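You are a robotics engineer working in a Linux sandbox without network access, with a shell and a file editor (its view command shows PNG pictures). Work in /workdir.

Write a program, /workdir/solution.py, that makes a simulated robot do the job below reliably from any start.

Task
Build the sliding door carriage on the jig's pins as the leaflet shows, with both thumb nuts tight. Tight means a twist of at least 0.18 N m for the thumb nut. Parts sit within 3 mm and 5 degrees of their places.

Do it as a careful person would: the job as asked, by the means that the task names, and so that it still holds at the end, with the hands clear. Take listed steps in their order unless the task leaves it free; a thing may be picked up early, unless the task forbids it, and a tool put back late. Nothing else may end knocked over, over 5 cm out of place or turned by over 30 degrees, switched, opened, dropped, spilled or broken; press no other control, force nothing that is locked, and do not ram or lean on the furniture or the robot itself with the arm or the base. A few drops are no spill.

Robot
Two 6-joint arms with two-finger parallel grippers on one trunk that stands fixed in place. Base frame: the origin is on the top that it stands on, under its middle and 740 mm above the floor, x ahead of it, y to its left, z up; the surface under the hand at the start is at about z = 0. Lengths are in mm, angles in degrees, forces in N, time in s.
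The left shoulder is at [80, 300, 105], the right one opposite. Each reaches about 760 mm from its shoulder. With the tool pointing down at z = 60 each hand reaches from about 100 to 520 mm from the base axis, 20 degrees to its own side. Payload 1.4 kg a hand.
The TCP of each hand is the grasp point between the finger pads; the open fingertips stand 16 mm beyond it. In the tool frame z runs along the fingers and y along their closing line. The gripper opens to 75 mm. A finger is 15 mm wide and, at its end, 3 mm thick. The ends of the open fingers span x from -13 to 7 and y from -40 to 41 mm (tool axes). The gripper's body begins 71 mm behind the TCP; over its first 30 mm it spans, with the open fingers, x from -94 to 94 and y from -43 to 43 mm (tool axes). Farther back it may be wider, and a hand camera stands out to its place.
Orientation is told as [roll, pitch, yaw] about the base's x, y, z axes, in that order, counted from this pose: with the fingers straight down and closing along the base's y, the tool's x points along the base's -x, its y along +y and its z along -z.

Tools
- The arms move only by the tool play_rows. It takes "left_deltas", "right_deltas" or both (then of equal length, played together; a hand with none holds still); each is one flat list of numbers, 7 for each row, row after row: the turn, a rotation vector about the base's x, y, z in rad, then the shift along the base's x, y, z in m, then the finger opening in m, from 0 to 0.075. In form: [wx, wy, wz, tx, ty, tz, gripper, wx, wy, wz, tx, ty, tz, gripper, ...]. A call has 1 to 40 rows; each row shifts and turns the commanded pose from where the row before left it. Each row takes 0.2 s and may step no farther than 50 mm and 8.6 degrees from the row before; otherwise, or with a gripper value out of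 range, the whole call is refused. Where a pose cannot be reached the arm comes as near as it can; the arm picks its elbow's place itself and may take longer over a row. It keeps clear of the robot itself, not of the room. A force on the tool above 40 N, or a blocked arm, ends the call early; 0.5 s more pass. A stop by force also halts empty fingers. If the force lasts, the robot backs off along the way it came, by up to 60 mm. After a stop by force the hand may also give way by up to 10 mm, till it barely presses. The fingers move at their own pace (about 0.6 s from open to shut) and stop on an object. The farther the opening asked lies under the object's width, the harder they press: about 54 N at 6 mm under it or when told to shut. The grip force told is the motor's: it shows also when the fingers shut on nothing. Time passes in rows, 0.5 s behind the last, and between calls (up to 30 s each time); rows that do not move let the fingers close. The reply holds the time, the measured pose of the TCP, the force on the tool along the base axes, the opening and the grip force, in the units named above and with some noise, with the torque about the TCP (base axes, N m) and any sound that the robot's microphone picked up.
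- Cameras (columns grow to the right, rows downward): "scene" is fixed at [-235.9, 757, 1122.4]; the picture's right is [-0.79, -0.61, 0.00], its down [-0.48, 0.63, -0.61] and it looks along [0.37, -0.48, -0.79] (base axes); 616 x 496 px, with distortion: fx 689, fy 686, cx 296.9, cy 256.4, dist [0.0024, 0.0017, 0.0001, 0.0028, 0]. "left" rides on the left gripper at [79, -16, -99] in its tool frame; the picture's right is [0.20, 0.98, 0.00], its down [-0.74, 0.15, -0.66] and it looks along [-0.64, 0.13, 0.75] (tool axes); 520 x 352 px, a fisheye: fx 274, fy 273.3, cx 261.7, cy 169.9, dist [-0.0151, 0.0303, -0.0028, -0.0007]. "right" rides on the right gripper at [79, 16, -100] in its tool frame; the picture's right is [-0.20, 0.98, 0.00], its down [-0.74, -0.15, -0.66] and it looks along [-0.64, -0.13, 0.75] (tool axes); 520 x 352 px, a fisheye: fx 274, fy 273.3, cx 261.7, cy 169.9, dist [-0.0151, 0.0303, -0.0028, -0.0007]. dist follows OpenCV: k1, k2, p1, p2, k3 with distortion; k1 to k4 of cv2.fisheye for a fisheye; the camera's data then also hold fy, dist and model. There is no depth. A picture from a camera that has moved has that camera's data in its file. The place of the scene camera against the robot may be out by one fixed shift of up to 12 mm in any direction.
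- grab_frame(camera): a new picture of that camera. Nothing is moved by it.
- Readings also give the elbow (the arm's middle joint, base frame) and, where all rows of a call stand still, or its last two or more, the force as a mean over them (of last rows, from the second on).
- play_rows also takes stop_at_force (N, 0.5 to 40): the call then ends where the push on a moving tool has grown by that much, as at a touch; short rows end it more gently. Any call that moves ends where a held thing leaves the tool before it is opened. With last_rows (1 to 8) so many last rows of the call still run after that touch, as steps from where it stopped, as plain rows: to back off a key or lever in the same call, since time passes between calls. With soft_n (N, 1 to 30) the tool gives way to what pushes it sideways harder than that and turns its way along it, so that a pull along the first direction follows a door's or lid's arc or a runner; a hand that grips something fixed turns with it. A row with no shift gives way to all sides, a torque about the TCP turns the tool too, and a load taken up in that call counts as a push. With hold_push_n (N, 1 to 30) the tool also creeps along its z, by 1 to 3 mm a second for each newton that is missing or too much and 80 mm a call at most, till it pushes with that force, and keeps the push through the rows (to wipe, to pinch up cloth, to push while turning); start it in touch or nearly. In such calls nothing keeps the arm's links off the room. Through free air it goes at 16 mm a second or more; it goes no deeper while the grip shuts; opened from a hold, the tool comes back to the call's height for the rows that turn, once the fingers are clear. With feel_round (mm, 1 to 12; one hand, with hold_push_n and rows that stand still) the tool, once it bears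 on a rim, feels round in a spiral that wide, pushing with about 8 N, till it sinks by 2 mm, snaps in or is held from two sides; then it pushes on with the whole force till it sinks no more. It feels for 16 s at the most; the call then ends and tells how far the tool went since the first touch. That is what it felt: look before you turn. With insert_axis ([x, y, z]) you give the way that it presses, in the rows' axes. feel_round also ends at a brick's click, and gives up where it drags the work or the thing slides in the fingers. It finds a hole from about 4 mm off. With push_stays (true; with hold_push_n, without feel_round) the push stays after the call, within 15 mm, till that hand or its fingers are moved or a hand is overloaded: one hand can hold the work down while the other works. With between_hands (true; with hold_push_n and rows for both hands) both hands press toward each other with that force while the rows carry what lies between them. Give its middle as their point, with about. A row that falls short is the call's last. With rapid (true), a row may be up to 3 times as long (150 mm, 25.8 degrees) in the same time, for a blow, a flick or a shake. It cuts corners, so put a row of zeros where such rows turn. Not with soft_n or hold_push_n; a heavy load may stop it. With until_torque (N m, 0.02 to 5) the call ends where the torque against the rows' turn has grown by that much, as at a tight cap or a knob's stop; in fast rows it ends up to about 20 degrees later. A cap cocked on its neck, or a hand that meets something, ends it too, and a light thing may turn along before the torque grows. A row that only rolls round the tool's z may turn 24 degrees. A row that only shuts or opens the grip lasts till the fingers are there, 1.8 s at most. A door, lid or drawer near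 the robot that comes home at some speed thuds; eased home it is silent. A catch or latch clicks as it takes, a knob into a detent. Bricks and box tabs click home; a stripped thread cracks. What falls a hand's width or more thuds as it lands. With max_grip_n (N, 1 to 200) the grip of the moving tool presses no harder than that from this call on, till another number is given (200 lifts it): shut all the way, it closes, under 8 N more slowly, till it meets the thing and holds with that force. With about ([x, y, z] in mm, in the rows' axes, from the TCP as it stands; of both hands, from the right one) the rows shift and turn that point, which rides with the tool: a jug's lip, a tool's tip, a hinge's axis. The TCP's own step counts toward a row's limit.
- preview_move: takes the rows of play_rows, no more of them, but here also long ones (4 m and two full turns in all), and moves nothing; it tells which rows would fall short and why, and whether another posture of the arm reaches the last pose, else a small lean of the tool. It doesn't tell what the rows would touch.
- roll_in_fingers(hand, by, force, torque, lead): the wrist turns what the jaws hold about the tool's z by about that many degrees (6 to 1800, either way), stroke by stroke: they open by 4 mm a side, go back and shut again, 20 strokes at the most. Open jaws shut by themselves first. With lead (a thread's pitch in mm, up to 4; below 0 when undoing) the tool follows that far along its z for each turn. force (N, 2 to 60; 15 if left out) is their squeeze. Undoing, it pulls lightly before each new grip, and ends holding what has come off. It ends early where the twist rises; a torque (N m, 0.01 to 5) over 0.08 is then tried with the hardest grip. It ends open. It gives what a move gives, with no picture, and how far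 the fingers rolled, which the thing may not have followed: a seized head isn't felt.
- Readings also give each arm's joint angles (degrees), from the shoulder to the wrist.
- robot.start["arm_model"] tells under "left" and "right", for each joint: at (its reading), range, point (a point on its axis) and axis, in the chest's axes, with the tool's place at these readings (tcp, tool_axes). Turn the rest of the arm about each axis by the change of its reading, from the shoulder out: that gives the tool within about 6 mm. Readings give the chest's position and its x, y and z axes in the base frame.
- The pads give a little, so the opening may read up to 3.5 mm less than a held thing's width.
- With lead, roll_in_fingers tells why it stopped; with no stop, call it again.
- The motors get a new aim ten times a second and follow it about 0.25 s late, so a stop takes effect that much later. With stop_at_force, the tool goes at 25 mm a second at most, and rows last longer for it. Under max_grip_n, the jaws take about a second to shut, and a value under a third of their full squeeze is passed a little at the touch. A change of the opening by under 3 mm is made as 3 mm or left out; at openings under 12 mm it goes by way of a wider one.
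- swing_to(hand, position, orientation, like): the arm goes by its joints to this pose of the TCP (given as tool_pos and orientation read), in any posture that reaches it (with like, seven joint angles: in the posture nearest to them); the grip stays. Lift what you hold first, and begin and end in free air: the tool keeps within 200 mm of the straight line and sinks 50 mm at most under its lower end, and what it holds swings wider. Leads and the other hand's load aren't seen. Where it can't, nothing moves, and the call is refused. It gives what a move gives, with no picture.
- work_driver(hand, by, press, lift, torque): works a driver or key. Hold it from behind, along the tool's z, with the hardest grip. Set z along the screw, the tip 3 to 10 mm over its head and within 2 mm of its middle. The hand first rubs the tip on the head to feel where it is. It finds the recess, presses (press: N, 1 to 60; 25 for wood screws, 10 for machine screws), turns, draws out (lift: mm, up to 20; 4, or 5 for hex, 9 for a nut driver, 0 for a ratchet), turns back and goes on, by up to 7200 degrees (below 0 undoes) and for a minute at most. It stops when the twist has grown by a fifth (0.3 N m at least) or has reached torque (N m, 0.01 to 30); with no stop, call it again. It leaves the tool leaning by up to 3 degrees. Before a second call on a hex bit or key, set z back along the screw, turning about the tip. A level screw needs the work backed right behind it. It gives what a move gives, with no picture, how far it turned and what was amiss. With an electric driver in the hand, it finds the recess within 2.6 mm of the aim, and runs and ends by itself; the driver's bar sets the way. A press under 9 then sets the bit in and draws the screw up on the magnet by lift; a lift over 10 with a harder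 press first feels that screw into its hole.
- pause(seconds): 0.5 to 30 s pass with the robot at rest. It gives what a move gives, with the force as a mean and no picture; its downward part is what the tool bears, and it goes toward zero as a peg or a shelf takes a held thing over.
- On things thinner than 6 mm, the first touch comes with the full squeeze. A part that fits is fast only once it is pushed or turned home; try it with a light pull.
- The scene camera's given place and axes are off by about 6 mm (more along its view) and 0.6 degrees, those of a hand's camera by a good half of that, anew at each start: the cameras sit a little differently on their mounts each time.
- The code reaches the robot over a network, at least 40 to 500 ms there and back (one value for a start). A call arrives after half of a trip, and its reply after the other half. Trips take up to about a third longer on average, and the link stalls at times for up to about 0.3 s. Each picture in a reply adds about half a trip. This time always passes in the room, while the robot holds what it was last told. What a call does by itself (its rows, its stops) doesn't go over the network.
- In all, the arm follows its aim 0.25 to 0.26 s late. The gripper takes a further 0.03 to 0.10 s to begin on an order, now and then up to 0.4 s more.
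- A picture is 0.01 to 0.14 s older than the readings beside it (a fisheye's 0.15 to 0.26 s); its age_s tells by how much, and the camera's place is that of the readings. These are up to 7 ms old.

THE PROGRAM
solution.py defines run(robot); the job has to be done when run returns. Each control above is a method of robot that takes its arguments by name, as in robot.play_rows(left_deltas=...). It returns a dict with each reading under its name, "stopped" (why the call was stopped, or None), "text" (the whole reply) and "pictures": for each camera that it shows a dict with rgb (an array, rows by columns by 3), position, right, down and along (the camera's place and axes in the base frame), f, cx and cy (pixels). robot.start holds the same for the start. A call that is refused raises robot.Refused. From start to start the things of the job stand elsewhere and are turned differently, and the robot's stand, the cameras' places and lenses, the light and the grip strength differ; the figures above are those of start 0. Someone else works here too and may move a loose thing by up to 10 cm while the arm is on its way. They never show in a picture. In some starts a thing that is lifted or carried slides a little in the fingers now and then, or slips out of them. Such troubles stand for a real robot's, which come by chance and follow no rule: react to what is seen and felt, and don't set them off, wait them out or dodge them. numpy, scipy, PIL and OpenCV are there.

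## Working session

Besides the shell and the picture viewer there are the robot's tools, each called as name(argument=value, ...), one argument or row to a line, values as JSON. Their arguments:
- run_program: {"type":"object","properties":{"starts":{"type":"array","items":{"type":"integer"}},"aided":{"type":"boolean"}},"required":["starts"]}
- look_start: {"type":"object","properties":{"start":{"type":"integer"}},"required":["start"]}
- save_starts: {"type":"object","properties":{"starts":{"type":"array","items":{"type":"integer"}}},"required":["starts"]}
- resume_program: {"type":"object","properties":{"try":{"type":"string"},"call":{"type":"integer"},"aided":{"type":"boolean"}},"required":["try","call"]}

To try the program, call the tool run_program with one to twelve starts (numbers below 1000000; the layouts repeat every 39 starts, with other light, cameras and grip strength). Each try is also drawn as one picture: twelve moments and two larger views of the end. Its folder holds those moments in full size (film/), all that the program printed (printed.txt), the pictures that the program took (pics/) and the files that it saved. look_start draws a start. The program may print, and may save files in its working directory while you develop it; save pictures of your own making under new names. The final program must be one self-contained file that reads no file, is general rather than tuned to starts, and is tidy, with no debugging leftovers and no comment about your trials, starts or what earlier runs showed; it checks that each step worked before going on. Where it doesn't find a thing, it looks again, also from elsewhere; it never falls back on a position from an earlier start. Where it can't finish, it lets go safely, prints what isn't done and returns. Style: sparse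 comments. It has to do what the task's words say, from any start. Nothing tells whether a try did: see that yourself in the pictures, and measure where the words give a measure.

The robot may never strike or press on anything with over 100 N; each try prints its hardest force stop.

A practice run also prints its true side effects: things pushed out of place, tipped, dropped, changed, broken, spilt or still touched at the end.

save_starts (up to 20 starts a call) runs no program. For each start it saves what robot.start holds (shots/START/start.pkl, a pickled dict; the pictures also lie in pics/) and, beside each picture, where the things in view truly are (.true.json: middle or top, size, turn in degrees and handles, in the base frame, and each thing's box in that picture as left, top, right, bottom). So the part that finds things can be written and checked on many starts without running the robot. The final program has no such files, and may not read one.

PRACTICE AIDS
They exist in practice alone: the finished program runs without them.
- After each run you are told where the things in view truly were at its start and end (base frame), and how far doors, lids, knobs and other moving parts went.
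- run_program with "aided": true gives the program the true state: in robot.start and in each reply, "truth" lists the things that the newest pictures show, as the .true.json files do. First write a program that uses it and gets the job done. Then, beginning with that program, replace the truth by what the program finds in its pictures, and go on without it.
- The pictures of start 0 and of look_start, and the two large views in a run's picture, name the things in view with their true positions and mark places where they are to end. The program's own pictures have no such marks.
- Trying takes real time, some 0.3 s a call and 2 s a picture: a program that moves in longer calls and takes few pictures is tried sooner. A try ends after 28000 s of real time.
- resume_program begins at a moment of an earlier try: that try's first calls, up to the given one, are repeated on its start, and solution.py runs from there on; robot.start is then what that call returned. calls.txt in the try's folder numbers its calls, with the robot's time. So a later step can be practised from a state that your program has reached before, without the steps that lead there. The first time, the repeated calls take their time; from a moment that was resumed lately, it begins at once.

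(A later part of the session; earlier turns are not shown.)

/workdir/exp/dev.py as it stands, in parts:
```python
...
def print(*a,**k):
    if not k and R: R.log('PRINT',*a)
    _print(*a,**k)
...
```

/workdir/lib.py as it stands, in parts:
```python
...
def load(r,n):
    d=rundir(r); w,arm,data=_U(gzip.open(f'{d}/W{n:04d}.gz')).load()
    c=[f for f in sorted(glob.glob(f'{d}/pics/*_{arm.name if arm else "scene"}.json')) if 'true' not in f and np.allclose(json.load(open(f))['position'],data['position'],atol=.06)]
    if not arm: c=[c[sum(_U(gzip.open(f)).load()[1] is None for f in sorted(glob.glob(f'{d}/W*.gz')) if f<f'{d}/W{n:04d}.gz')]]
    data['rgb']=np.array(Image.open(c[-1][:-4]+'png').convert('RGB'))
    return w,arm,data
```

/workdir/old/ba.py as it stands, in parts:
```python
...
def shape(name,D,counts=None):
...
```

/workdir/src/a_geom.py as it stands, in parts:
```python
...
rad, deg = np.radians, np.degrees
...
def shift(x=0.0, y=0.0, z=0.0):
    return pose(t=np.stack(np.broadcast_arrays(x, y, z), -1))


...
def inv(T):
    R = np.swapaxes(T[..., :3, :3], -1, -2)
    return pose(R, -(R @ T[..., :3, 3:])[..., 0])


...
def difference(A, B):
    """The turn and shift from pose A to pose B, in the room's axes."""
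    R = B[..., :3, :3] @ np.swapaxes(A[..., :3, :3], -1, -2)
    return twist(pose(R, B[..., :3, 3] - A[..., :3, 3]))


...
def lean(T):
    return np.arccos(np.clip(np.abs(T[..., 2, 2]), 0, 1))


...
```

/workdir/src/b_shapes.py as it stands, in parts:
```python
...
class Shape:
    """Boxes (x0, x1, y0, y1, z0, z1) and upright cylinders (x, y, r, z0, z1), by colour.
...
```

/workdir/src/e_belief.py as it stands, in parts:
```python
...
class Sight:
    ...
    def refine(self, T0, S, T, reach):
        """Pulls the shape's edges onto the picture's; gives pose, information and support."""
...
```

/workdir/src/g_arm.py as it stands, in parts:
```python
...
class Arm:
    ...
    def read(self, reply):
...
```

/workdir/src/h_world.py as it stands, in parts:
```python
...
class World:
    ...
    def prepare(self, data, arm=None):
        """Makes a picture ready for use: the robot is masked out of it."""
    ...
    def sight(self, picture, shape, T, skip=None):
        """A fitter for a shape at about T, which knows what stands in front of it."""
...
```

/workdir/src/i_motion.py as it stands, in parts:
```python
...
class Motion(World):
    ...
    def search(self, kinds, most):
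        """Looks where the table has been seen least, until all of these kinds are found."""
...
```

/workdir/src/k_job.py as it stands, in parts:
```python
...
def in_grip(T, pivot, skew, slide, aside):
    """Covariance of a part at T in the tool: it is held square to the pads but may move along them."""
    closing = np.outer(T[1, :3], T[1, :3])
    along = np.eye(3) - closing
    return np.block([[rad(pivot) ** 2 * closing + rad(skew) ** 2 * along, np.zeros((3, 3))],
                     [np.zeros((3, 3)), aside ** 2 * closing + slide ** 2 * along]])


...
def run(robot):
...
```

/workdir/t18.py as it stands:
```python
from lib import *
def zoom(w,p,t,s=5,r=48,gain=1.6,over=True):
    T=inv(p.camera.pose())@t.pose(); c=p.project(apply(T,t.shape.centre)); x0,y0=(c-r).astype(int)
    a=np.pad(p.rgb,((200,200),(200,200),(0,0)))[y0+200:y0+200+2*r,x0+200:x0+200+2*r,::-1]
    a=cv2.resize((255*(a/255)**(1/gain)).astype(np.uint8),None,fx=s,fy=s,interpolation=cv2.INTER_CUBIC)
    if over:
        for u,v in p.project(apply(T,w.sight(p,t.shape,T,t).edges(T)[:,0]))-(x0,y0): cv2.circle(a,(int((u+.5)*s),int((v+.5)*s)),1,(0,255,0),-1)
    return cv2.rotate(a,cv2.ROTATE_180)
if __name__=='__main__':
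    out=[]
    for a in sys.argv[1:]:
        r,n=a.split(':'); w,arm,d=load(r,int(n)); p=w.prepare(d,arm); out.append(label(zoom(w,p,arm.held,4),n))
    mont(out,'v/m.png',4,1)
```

```bash
cd /workdir; export OMP_NUM_THREADS=1 OPENBLAS_NUM_THREADS=1; cat > ed.py <<'E'
def sub(f,a,b,n=1):
    f='/workdir/'+(f if '/' in f else 'src/'+[x for x in __import__('os').listdir('/workdir/src') if x.startswith(f+'_')][0])
    s=open(f).read(); assert a in s,(f,a); open(f,'w').write(s.replace(a,b,n))
E
python3 - <<'E'
from ed import sub
sub('b','Shape({"black": [(0, 0, 14, 0, 16)]}, bores=[(0, 0, 4.6, 16)], step=1.5)','Shape({"black": [(0, 0, 13.9, 4.7, 16.1), (0, 0, 7, 0, 4.7)]}, bores=[(0, 0, 4.55, 16.1)], step=1.5)')
sub('b','Shape({"white": [(0, 0, 22, 0, 15)]}, bores=[(0, 0, 7.6, 15)])','Shape({"white": [(0, 0, 22, 2, 14.9), (0, 0, 10, 0, 2)]}, bores=[(0, 0, 7.6, 14.9)])')
sub('b','[(0, 0, 11, 0, 3), (0, 0, 7, 3, 19)]}, bores=[(0, 0, 4.6, 19)]','[(0, 0, 10.8, 0, 3), (0, 0, 7, 3, 18.8)]}, bores=[(0, 0, 4.6, 18.8)]')
sub('d','"white": (0.88, 1.23, 1.05, 1.55, 1)','"white": (0.88, 1.23, 0.6, 1.55, 1)')
E
cat > t21.py <<'E'
from t18 import *
rows=pickle.load(open('idx.pkl','rb'))
def go(run):
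    R=[r for r in rows if r[0]==run and r[4]=='held']; last=None; line=''
    for r in R:
        w,arm,d=load(r[0],r[1]); p=w.prepare(d,arm); t=arm.held
        if last is None or r[1]-last[0]>16 or last[1]!=t.kind or not hasattr(t,'T0') : 
            if line: print(line,flush=True)
            line='%s %d %s t%.0f:'%(run[-1],r[1],t.kind,deg(lean(t.T))); n=0
        last=r[1],t.kind; n+=1
        if n>3: continue
        T0=getattr(t,'T0',t.T); c=shift(*t.shape.centre*(0,0,1))
        T=inv(arm.camera.T)@T0; S=in_grip(T0,8,1,4,.3); s=w.sight(p,t.shape,T,t)
        a=s.refine(T,S,T,3); b=s.refine(T,S,s.search(T,S),5); f=max(a,b,key=lambda f:f[2])
        dd=difference(T0@c,arm.camera.T@f[0]@c)
        line+=' | %+.0f° x%+.1f z%+.1f s%.2f'%(deg(dd[1]),dd[3],dd[5],f[2])
    print(line)
for r in sys.argv[1:]: go('014_start'+r)
E
(python3 t21.py 0 1 2 3 > o1.txt 2>&1 & python3 t21.py 4 5 6 7 > o2.txt 2>&1; wait); cat o1.txt o2.txt | sort -k3,3 -s
```

```text
0 355 bar t8: | -1° x-0.3 z+0.4 s0.89 | -1° x-0.8 z+0.3 s0.83 | -1° x-0.1 z-0.5 s0.86
1 404 bar t0: | -1° x-0.3 z-0.4 s0.94 | -1° x-0.5 z-0.6 s0.92 | -1° x-0.2 z-1.1 s0.92
2 337 bar t8: | -1° x+0.2 z-0.1 s0.93 | -1° x+0.2 z-0.2 s0.89 | -0° x+0.2 z-0.2 s0.95
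5 334 bar t8: | -6° x-0.6 z+0.6 s0.93 | -6° x-0.9 z+0.2 s0.89 | -6° x-0.8 z+0.2 s0.92
6 321 bar t8: | -0° x-0.1 z-0.0 s0.91 | -1° x-0.1 z-0.5 s0.89 | -1° x-0.1 z-0.5 s0.93
0 223 block t16: | +0° x+0.5 z-0.8 s0.94 | +0° x+0.5 z-0.9 s0.87
0 251 block t0: | -1° x-0.6 z-0.1 s0.88 | -1° x-0.2 z-0.9 s0.93 | -1° x-0.3 z-0.8 s0.94
1 270 block t12: | +0° x+0.0 z+0.5 s0.80 | +0° x+0.2 z+0.4 s0.98 | +0° x+0.3 z+0.2 s0.97
2 231 block t0: | -1° x+0.3 z-0.2 s0.93 | -1° x+0.4 z-0.3 s0.93 | -1° x+0.5 z-0.4 s0.94
5 231 block t0: | -1° x-0.7 z+0.9 s0.88 | +0° x-0.6 z+0.7 s0.85 | -1° x-0.6 z+0.8 s0.88
6 224 block t8: | +1° x-0.8 z+0.7 s0.94 | +1° x-0.9 z+0.9 s0.92 | +1° x-1.0 z+1.0 s0.92
0 328 buffer t0: | -1° x+0.9 z-0.7 s0.95 | -2° x+0.9 z-0.7 s0.89 | -2° x+1.0 z-0.8 s0.85
1 366 buffer t0: | -1° x-0.2 z-0.1 s0.96 | -1° x-0.3 z+0.1 s0.97 | -1° x-0.4 z+0.2 s0.97
2 298 buffer t23: | -0° x+0.1 z-1.3 s0.86 | -1° x+0.5 z-1.7 s0.89 | -1° x+0.1 z-1.2 s0.91
5 306 buffer t0: | -2° x-0.3 z-1.1 s0.85 | -2° x-0.4 z-0.9 s0.82 | -2° x-0.3 z-1.0 s0.74
6 290 buffer t0: | -1° x-1.0 z+0.4 s0.94 | -2° x-0.8 z+0.2 s0.90 | -2° x-0.8 z+0.1 s0.87
0 85 bush t8: | -1° x-0.3 z+0.9 s0.73 | -1° x+0.3 z+0.2 s0.72 | -1° x+0.6 z-0.2 s0.71
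0 118 bush t40: | -0° x+0.2 z-0.2 s0.80 | -4° x+1.1 z+0.0 s0.84 | -3° x+0.5 z+1.0 s0.87
1 129 bush t16: | -3° x-1.0 z-1.4 s0.68 | -2° x-1.8 z-0.5 s0.71 | -3° x-2.2 z-0.1 s0.61
1 172 bush t23: | -0° x-0.6 z-0.8 s0.78 | +1° x-0.9 z-0.4 s0.70 | +2° x-1.1 z-0.2 s0.52
2 63 bush t0: | -0° x-0.1 z+0.6 s0.70 | +5° x-0.8 z+1.5 s0.70 | +5° x-0.8 z+1.5 s0.71
2 100 bush t12: | +1° x+0.5 z-0.0 s0.72 | +1° x+0.1 z+0.4 s0.69 | +0° x+0.8 z-0.5 s0.71
3 93 bush t0: | +2° x-1.4 z+0.3 s0.62 | -0° x-0.8 z-0.4 s0.67 | -0° x-1.3 z+0.3 s0.68
3 128 bush t16: | +0° x+0.0 z-0.2 s0.70 | -0° x-0.1 z-0.0 s0.67 | +0° x-0.0 z-0.1 s0.74
4 112 bush t16: | +4° x-1.4 z-0.4 s0.53 | +0° x-1.4 z-0.8 s0.68 | +1° x-2.1 z+0.3 s0.73
4 143 bush t8: | +5° x-0.7 z+1.4 s0.50 | -1° x+0.2 z+0.4 s0.69 | -2° x+0.5 z-0.0 s0.66
5 92 bush t0: | -2° x-0.4 z+0.1 s0.67 | -1° x-0.6 z+0.4 s0.73 | -1° x-0.3 z+0.1 s0.69
5 120 bush t9: | -1° x-0.1 z+0.0 s0.67 | -1° x-0.4 z+0.6 s0.63 | -1° x+0.1 z-0.2 s0.63
6 81 bush t9: | -1° x-0.8 z-0.5 s0.66 | -1° x-1.2 z+0.1 s0.80 | -1° x-0.7 z-0.5 s0.69
6 113 bush t12: | +1° x-0.4 z+0.1 s0.61 | +0° x-0.4 z+0.2 s0.62 | +1° x-0.7 z+0.4 s0.61
7 74 bush t0: | -4° x-0.3 z-0.4 s0.56 | -3° x+0.9 z-1.7 s0.52 | -4° x+0.9 z-1.8 s0.63
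7 108 bush t16: | -6° x-1.6 z-2.5 s0.55 | -5° x-2.2 z-1.5 s0.70
7 130 bush t0: | -3° x+0.5 z-0.3 s0.63 | -1° x-0.6 z+1.2 s0.62 | -2° x-0.0 z+0.3 s0.60
0 37 frame t0: | -0° x+0.7 z-0.7 s0.83 | +0° x+1.2 z-1.6 s0.84 | +0° x+1.2 z-1.5 s0.84
1 65 frame t12: | +1° x-0.0 z-1.5 s0.80 | +0° x-0.4 z-0.8 s0.81
1 89 frame t0: | +0° x-0.1 z-0.9 s0.69 | +1° x-0.1 z-1.5 s0.71 | +0° x-0.3 z-1.0 s0.68
2 37 frame t0: | +0° x-0.1 z-0.4 s0.80 | +1° x+0.5 z-1.6 s0.85 | +0° x+0.5 z-1.6 s0.84
3 36 frame t0: | +0° x-0.7 z-0.3 s0.82 | +0° x-0.6 z-0.6 s0.80
3 55 frame t0: | +0° x+1.1 z-0.8 s0.73 | +1° x+1.7 z-2.0 s0.83 | +1° x+1.7 z-1.8 s0.81
4 76 frame t12: | -0° x+0.1 z-0.2 s0.58 | +0° x+0.8 z-1.0 s0.71 | +0° x+0.5 z-0.7 s0.74
5 36 frame t0: | +0° x+1.2 z-1.5 s0.74 | +0° x+1.2 z-1.5 s0.76
5 61 frame t0: | +0° x+0.4 z-2.0 s0.74 | +1° x+0.5 z-2.0 s0.76 | +0° x+0.2 z-1.6 s0.76
6 42 frame t8: | -0° x-0.1 z-1.3 s0.76 | -0° x-0.6 z-0.8 s0.72 | -0° x-0.6 z-0.8 s0.73
7 36 frame t0: | -0° x+0.9 z-0.4 s0.73 | +0° x+1.4 z-1.2 s0.75 | +0° x+1.5 z-1.3 s0.75
0 392 nut t0: | -0° x-0.3 z-0.2 s0.91 | -0° x-0.2 z-0.3 s0.91 | -0° x-0.2 z-0.3 s0.84
1 430 nut t0: | -0° x-1.1 z+0.8 s0.64 | -1° x-1.1 z+0.9 s0.87 | -1° x-1.0 z+0.6 s0.87
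1 515 nut t0: | -0° x-0.5 z-0.6 s0.83 | -0° x-0.4 z-0.7 s0.80 | -0° x-0.3 z-0.7 s0.79
2 367 nut t0: | +0° x+0.0 z+0.9 s0.82 | +0° x+0.2 z+0.7 s0.82 | +0° x+0.2 z+0.6 s0.81
2 399 nut t0: | -0° x+0.0 z-0.2 s0.84 | +0° x+0.1 z-0.3 s0.82 | +0° x+0.1 z-0.3 s0.84
5 363 nut t0: | +1° x-0.3 z-0.1 s0.87 | +0° x-0.3 z-0.0 s0.87 | +0° x-0.3 z-0.0 s0.85
5 394 nut t0: | -1° x-0.6 z+0.1 s0.92 | -1° x-0.3 z+2.8 s0.66 | +4° x+1.0 z+1.0 s0.56
6 359 nut t0: | +0° x-0.1 z+0.1 s0.73 | +1° x-0.1 z+0.1 s0.71 | +5° x+1.0 z-1.3 s0.66
6 391 nut t0: | -0° x-1.5 z+0.3 s0.81 | -0° x-1.5 z+0.3 s0.80
6 415 nut t0: | +0° x+0.7 z+0.2 s0.90 | +0° x+0.6 z+0.4 s0.76 | +0° x+0.6 z+0.4 s0.74
0 165 wheel t8: | -1° x-0.5 z+1.8 s0.93 | -1° x-0.2 z+1.4 s0.92 | -1° x-0.4 z+1.6 s0.94
0 191 wheel t0: | -2° x+0.4 z+4.5 s0.87 | -3° x+0.4 z+6.6 s0.91 | -4° x+0.4 z+6.5 s0.87
1 204 wheel t0: | -0° x-0.6 z-0.1 s0.91 | -0° x-0.4 z-0.3 s0.95 | -0° x-0.4 z-0.3 s0.95
1 240 wheel t8: | -1° x-0.4 z+0.7 s0.87 | -1° x+0.0 z+0.1 s0.93 | -1° x+0.4 z-0.2 s0.94
2 137 wheel t0: | +0° x+0.7 z-1.4 s0.85 | -1° x+0.3 z-0.9 s0.94 | -0° x+0.3 z-0.8 s0.93
2 173 wheel t30: | -3° x+0.8 z-2.4 s0.67 | -1° x+1.8 z-4.3 s0.79
2 199 wheel t0: | -1° x-0.4 z+0.6 s0.94 | +0° x+0.4 z-0.3 s0.88 | +0° x+0.2 z-0.1 s0.94
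3 162 wheel t8: | -1° x+0.6 z-0.8 s0.84 | -0° x+1.2 z-1.3 s0.77 | -0° x+1.0 z-1.2 s0.77
3 192 wheel t0: | -0° x+0.2 z+0.3 s0.92 | -0° x+0.3 z+0.1 s0.92 | -0° x+0.3 z+0.1 s0.94
4 173 wheel t0: | +1° x+0.6 z-0.8 s0.84 | -0° x-0.1 z+0.1 s0.95
4 197 wheel t0: | +0° x+0.1 z+0.1 s0.86 | +0° x-0.2 z+0.5 s0.91 | +0° x-0.1 z+0.4 s0.92
5 148 wheel t0: | -1° x-0.6 z-0.2 s0.81 | -0° x-0.2 z-0.6 s0.92 | -0° x-0.1 z-0.7 s0.96
5 189 wheel t0: | +0° x+0.7 z-1.5 s0.90 | -0° x+0.2 z-0.9 s0.89 | -0° x+0.2 z-0.8 s0.92
6 148 wheel t0: | -0° x+0.5 z-1.2 s0.91 | +0° x+0.7 z-1.3 s0.91 | +0° x+0.8 z-1.5 s0.96
6 186 wheel t8: | -1° x-1.3 z-0.3 s0.90 | -1° x-0.7 z-1.0 s0.83 | -1° x-0.8 z-0.9 s0.94
7 163 wheel t0: | -0° x-0.4 z-0.9 s0.83 | -0° x-0.5 z-0.8 s0.92
7 185 wheel t1: | -0° x-0.1 z-0.3 s0.82 | -0° x-0.1 z-0.3 s0.95 | -0° x-0.1 z-0.3 s0.95
7 218 wheel t8: | -0° x+0.8 z-0.6 s0.88 | -0° x+0.8 z-0.6 s0.91 | -1° x+0.1 z+0.1 s0.93
7 242 wheel t8: | -0° x-0.1 z-0.3 s0.88 | -0° x-0.3 z-0.0 s0.87 | -1° x-1.1 z+0.7 s0.86
7 265 wheel t8: | -0° x+0.2 z-0.4 s0.87 | -1° x-0.2 z+0.1 s0.90 | -1° x-0.7 z+0.5 s0.87
7 288 wheel t8: | -0° x+0.2 z-0.3 s0.87 | -0° x-0.1 z+0.1 s0.88 | -1° x-0.7 z+0.7 s0.88
7 314 wheel t8: | -0° x+0.1 z-0.6 s0.90 | -0° x-0.1 z-0.4 s0.89 | -1° x-0.6 z+0.2 s0.92
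7 337 wheel t9: | -0° x+0.3 z-0.2 s0.89 | -0° x+0.0 z+0.1 s0.90 | -1° x-0.6 z+0.7 s0.86
7 360 wheel t9: | -0° x+0.2 z-0.3 s0.88 | -0° x-0.0 z+0.0 s0.88 | -1° x-0.5 z+0.5 s0.88
7 383 wheel t8: | -0° x+0.3 z-0.3 s0.87 | -0° x-0.0 z+0.1 s0.89 | -1° x-0.7 z+0.8 s0.89
0 282 wiper t0: | -3° x-2.8 z+1.3 s0.85 | -3° x-2.9 z+1.4 s0.86 | -3° x-2.8 z+1.1 s0.82
1 310 wiper t12: | -2° x-0.3 z-0.1 s0.92 | -1° x-0.4 z+0.1 s0.84
1 333 wiper t8: | -4° x-4.4 z+4.1 s0.82 | -4° x-4.4 z+4.1 s0.86 | -0° x-1.0 z+0.0 s0.94
2 263 wiper t0: | -4° x-1.9 z+1.8 s0.79 | -3° x-1.9 z+1.8 s0.85 | -3° x-1.7 z+1.5 s0.86
5 265 wiper t0: | -3° x-1.3 z+1.2 s0.80 | -3° x-1.3 z+1.1 s0.82 | -3° x-1.4 z+1.3 s0.87
6 259 wiper t0: | -3° x-1.6 z+0.9 s0.87 | -3° x-1.5 z+0.6 s0.84 | -3° x-1.5 z+0.7 s0.86
```

```bash
cd /workdir; wc -l src/*.py; cat src/a_geom.py src/b_shapes.py
```

```text
  136 src/a_geom.py
  156 src/b_shapes.py
   70 src/c_chain.py
  177 src/d_picture.py
  203 src/e_belief.py
   53 src/f_hand.py
  176 src/g_arm.py
  270 src/h_world.py
  162 src/i_motion.py
  124 src/j_plan.py
  306 src/k_job.py
 1833 total
"""Builds the sliding door carriage on its jig, guided by the cameras.

Lengths are in mm and angles in rad. A twist is (rotation vector, shift).
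"""
from collections import namedtuple
from contextlib import suppress
from functools import cached_property

import cv2
import numpy as np
from scipy.spatial import cKDTree
from scipy.spatial.distance import cdist
from scipy.spatial.transform import Rotation

EX, EY, EZ = np.eye(3)
DOWN = np.diag([-1.0, 1.0, -1.0, 1.0])
norm = np.linalg.norm
rad, deg = np.radians, np.degrees
rng = np.random.default_rng(0)


class Trouble(Exception):
    """A step that went wrong and may be tried again."""


# ---------------------------------------------------------------- geometry

def pose(R=np.eye(3), t=(0, 0, 0)):
    R, t = np.asarray(R, float), np.asarray(t, float)
    T = np.zeros(np.broadcast_shapes(R.shape[:-2], t.shape[:-1]) + (4, 4))
    T[..., :3, :3], T[..., :3, 3], T[..., 3, 3] = R, t, 1
    return T


def rot(v):
    v = np.asarray(v, float)
    if v.ndim == 1:
        return cv2.Rodrigues(v)[0]
    return Rotation.from_rotvec(v.reshape(-1, 3)).as_matrix().reshape(v.shape + (3,))


def turn(axis, angle):
    return pose(rot(np.multiply.outer(angle, axis)))


def shift(x=0.0, y=0.0, z=0.0):
    return pose(t=np.stack(np.broadcast_arrays(x, y, z), -1))


def flat(x, y, yaw=0.0, z=0.0):
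    return shift(x, y, z) @ turn(EZ, yaw)


def inv(T):
    R = np.swapaxes(T[..., :3, :3], -1, -2)
    return pose(R, -(R @ T[..., :3, 3:])[..., 0])


def apply(T, P):
    """Points (n, 3) under one pose or a stack of poses."""
    t = T[..., :3, 3] if T.ndim == 2 else T[..., None, :3, 3]
    return np.asarray(P, float) @ np.swapaxes(T[..., :3, :3], -1, -2) + t


def nudge(v):
    v = np.asarray(v, float)
    return pose(rot(v[..., :3]), v[..., 3:])


def twist(T):
    turns = Rotation.from_matrix(T[..., :3, :3].reshape(-1, 3, 3)).as_rotvec()
    return np.concatenate([turns.reshape(T.shape[:-2] + (3,)), T[..., :3, 3]], -1)


def difference(A, B):
    """The turn and shift from pose A to pose B, in the room's axes."""
    R = B[..., :3, :3] @ np.swapaxes(A[..., :3, :3], -1, -2)
    return twist(pose(R, B[..., :3, 3] - A[..., :3, 3]))


def between(A, B, part):
    return A @ nudge(np.multiply.outer(part, twist(inv(A) @ B)))


def adjoint(T):
    R = T[:3, :3]
    return np.block([[R, np.zeros((3, 3))], [np.cross(T[:3, 3], R.T).T, R]])


def spread(tilt, yaw, across, up):
    """Variances of a twist, from deviations in degrees and mm."""
    return np.r_[rad([tilt, tilt, yaw]), across, across, up] ** 2


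def heading(T):
    return np.arctan2(T[..., 1, 0], T[..., 0, 0])


def lean(T):
    return np.arccos(np.clip(np.abs(T[..., 2, 2]), 0, 1))


def wrap(a, period=2 * np.pi):
    return (a + period / 2) % period - period / 2


def unit(v):
    return v / (norm(v, axis=-1, keepdims=True) + 1e-12)


def orthonormal(R):
    u, _, vt = np.linalg.svd(np.asarray(R, float))
    return u @ vt


def grid(*axes):
    return np.stack(np.meshgrid(*axes, indexing="ij"), -1).reshape(-1, len(axes))


def span(a, b, step):
    return np.linspace(a, b, int(np.ceil(abs(b - a) / step)) + 1)


def ramp(x, zero, one):
    return np.clip((x - zero) / (one - zero), 0, 1)


def thin(rows, most):
    return rows[::1 + len(rows) // most]


def densify(points, step):
    return np.vstack([points[:1]] + [np.linspace(a, b, int(np.abs(b - a).max() / step) + 2)[1:]
                                     for a, b in zip(points, points[1:])])


# ---------------------------------------------------------------- shapes

class Shape:
    """Boxes (x0, x1, y0, y1, z0, z1) and upright cylinders (x, y, r, z0, z1), by colour.

    Slots (x0, x1, y0, y1, z) and bores (x, y, r, z) are the rims of its holes; `rounded`
    boxes stand in for pieces without sharp edges.
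    """

    def __init__(self, solids, slots=(), bores=(), rounded=None, step=2.0):
        sharp = [s for group in solids.values() for s in group]
        solids = {**solids, **(rounded or {})}
        every = [s for group in solids.values() for s in group]
        self.boxes = np.array([s for s in every if len(s) == 6], float).reshape(-1, 3, 2)
        self.cylinders = np.array([s for s in every if len(s) == 5], float).reshape(-1, 5)
        self.step = step
        self._sample_edges(sharp, slots, bores)
        self.skin = np.vstack([self._fill(s, max(2 * step, 4), 0) for s in every])
        self.skin = self.skin[self.distance(self.skin) > -0.1]
        self.centre = (self.skin.min(0) + self.skin.max(0)) / 2
        self.radius = norm(self.skin - self.centre, axis=1).max()
        self.height = self.skin[:, 2].max()
        self.patches = {}
        for colour, group in solids.items():
            P = np.vstack([self._fill(s, 1.6 * step, 1.5) for s in group])
            P = P[self.distance(P + 2 * EZ) > 0]
            for x0, x1, y0, y1, _ in slots:
                P = P[(np.abs(P[:, 0]) > (x1 - x0) / 2 + 1) | (np.abs(P[:, 1]) > (y1 - y0) / 2 + 1)]
            for x, y, r, _ in bores:
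                P = P[norm(P[:, :2] - (x, y), axis=1) > r + 0.5]
            self.patches[colour] = P[::1 + len(P) // 150]

    @staticmethod
    def _fill(s, step, inset):
        if len(s) == 6:
            return grid(span(s[0] + inset, s[1] - inset, step),
                        span(s[2] + inset, s[3] - inset, step), span(s[4], s[5], step))
        x, y, r, z0, z1 = s
        return np.vstack([grid([0], span(z0, z1, step))[:, [0, 0, 1]] +
                          (x + q * np.cos(a), y + q * np.sin(a), 0)
                          for q in span(0, r - inset, step)
                          for a in span(0, 2 * np.pi, step / max(q, 0.1))[1:]])

    def _sample_edges(self, solids, slots, bores):
        rows = []

        def line(p, q, a, b):
            length = norm(q - p)
            for t in span(1.5, length - 1.5, self.step) if length > 4 else [length / 2]:
                rows.append([p + (q - p) * t / length, (q - p) / length, a, b])

        def ring(x, y, r, z, up, out):
            for a in span(0, 2 * np.pi, min(self.step / r, 0.4))[1:]:
                e = np.array([np.cos(a), np.sin(a), 0])
                rows.append([e * r + (x, y, z), np.cross(EZ, e), EZ * up, e * out])

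        for s in solids:
            if len(s) == 5:
                ring(*s[:3], s[4], 1, 1)
                ring(*s[:4], -1, 1)
                continue
            for k, si, sj in grid([0, 1, 2], [0, 1], [0, 1]):
                (e, ei, ej), b = np.roll(np.eye(3), -k, 0), np.roll(np.reshape(s, (3, 2)), -k, 0)
                p = ei * b[1, si] + ej * b[2, sj]
                line(p + e * b[0, 0], p + e * b[0, 1], ei * (2 * si - 1), ej * (2 * sj - 1))
        outer = len(rows)
        for x0, x1, y0, y1, z in slots:
            c = np.array([[x0, y0, z], [x1, y0, z], [x1, y1, z], [x0, y1, z]], float)
            for k in range(4):
                line(c[k - 1], c[k], EZ, 0 * EZ)
        for x, y, r, z in bores:
            ring(x, y, r, z, 1, 0)
        P, T, A, B = np.swapaxes(np.array(rows), 0, 1)
        sides = np.array([a * A + b * B for a, b in grid([1, -1], [1, -1])])
        free = np.array([self.distance(P + 0.1 * s) > 0 for s in sides])
        keep = (free.sum(0) % 2 == 1) | (np.arange(len(P)) >= outer)
        out = unit((sides * free[..., None]).sum(0))
        self.edges = np.stack([P, T, out], 1)[keep]

    def distance(self, P):
        """Signed distance of points from the solid."""
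        d = np.full(P.shape[:-1], np.inf)
        gaps = [np.abs(P - b.mean(1)) - np.ptp(b, axis=1) / 2 for b in self.boxes]
        gaps += [np.stack([np.hypot(P[..., 0] - x, P[..., 1] - y) - r,
                           np.abs(P[..., 2] - (z0 + z1) / 2) - (z1 - z0) / 2], -1)
                 for x, y, r, z0, z1 in self.cylinders]
        for g in gaps:
            d = np.minimum(d, norm(np.maximum(g, 0), axis=-1) + np.minimum(g.max(-1), 0))
        return d

    def hides(self, P, eye):
        """Which points lie behind the solid, seen from eye."""
        D = eye - P
        D = np.where(np.abs(D) < 1e-9, 1e-9, D)
        hit = np.zeros(len(P), bool)
        for b in self.boxes:
            t0, t1 = (b[:, 0] - P) / D, (b[:, 1] - P) / D
            hit |= np.minimum(t0, t1).max(1).clip(0) < np.maximum(t0, t1).min(1).clip(None, 1)
        for x, y, r, z0, z1 in self.cylinders:
            o = P[:, :2] - (x, y)
            a, b = (D[:, :2] ** 2).sum(1), (o * D[:, :2]).sum(1)
            w = np.sqrt(np.maximum(b * b - a * ((o * o).sum(1) - r * r), 0))
            t0, t1 = (z0 - P[:, 2]) / D[:, 2], (z1 - P[:, 2]) / D[:, 2]
            hit |= (np.maximum((-b - w) / a, np.minimum(t0, t1)).clip(0) <
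                    np.minimum((-b + w) / a, np.maximum(t0, t1)).clip(None, 1))
        return hit

    def outline(self, eye):
        """Point, tangent and outward direction of the edges that face eye."""
        rows = [self.edges]
        for x, y, r, z0, z1 in self.cylinders[self.cylinders[:, 2] < 20]:
            d = eye[:2] - (x, y)
            for side in (-1, 1):
                a = np.arctan2(d[1], d[0]) + side * np.arccos(min(1, r / norm(d)))
                e = np.array([np.cos(a), np.sin(a), 0])
                rows += [[[e * r + (x, y, z), EZ, e]] for z in span(z0, z1, self.step)[1:-1]]
        E = np.vstack(rows)
        return E[~self.hides(E[:, 0] + 0.15 * E[:, 2], eye)]


def box(x, y, z0, z1, at=(0, 0)):
    return at[0] - x, at[0] + x, at[1] - y, at[1] + y, z0, z1


BOTH = (-1, 1)
STUD, TAB, PIN = 43.0, 77.0, 60.0
SHAPES = {
    "jig": Shape({"plywood": [(-125, 125, -60, 65.5, 0, 18)],
                  "beech": [(-125, 125, 43.4, 65.5, 18, 30)]
                  + [(s * PIN, 27.8, 3, 18, 32) for s in BOTH]},
                 bores=[(s * 113.5, y, 3.4, 18) for s in BOTH for y in (-48, 30.4)], step=3.5),
    "frame": Shape({"steel": [box(85, 26, 0, 8), box(4.5, 7.8, 8, 20)]
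                    + [box(12, 12, 0, 5.3, (s * PIN, 38)) for s in BOTH]
                    + [box(2.5, 7.8, 8, 20, (s * TAB, 0)) for s in BOTH]
                    + [(s * STUD, 0, 4, 8, 44) for s in BOTH]},
                   bores=[(s * PIN, 39, 4.7, 5.3) for s in BOTH], step=2.5),
    "bush": Shape({"brass": [(0, 0, 10.8, 0, 3), (0, 0, 7, 3, 18.8)]}, bores=[(0, 0, 4.6, 18.8)], step=1.5),
    "wheel": Shape({"white": [(0, 0, 22, 2, 14.9), (0, 0, 10, 0, 2)]}, bores=[(0, 0, 7.6, 14.9)]),
    "block": Shape({"red": [box(13, 18, 0, 18), (-8, 8, -36, -18, 0, 11)]},
                   slots=[(-5.55, 5.55, -8.6, 8.6, 18)]),
    "wiper": Shape({"orange": [(-12, 9, -17, 17, 0, 18)], "felt": [(-22, -12, -20, 20, 0, 16)]},
                   slots=[(-3.55, 3.55, -8.55, 8.55, 18)]),
    "buffer": Shape({"blue": [(-9, 12, -17, 17, 0, 18)]}, slots=[(-3.55, 3.55, -8.55, 8.55, 18)],
                    rounded={"black": [(12, 26, -8, 8, 1, 17)]}),
    "bar": Shape({"aluminium": [box(85, 14, 0, 5), box(18, 3.8, 5, 17)]},
                 bores=[(s * STUD, 0, 4.7, 5) for s in BOTH], step=2.5),
    "nut": Shape({"black": [(0, 0, 13.9, 4.7, 16.1), (0, 0, 7, 0, 4.7)]}, bores=[(0, 0, 4.55, 16.1)], step=1.5),
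    "rests": Shape({"beech": [box(6, 50, 0, 10.2, (-301 + s * 51.5, -80.3)) for s in BOTH]
                    + [box(6, 25, 0, 10.2, (300.7 + s * 61.3, -100.3)) for s in BOTH]
                    + [box(45.5, 5, 0, 6, (-301, -80.6)), box(55.3, 5, 0, 6, (300.7, -100.8))]}, step=4),
    "leaflet": Shape({"paper": [(-210, 210, 0, 302, -1.5, 0)]},
                     rounded={"stand": [(-205, 205, 0, 270, -150, -3)]}, step=10),
}
ROUND = ("bush", "wheel", "nut")
```

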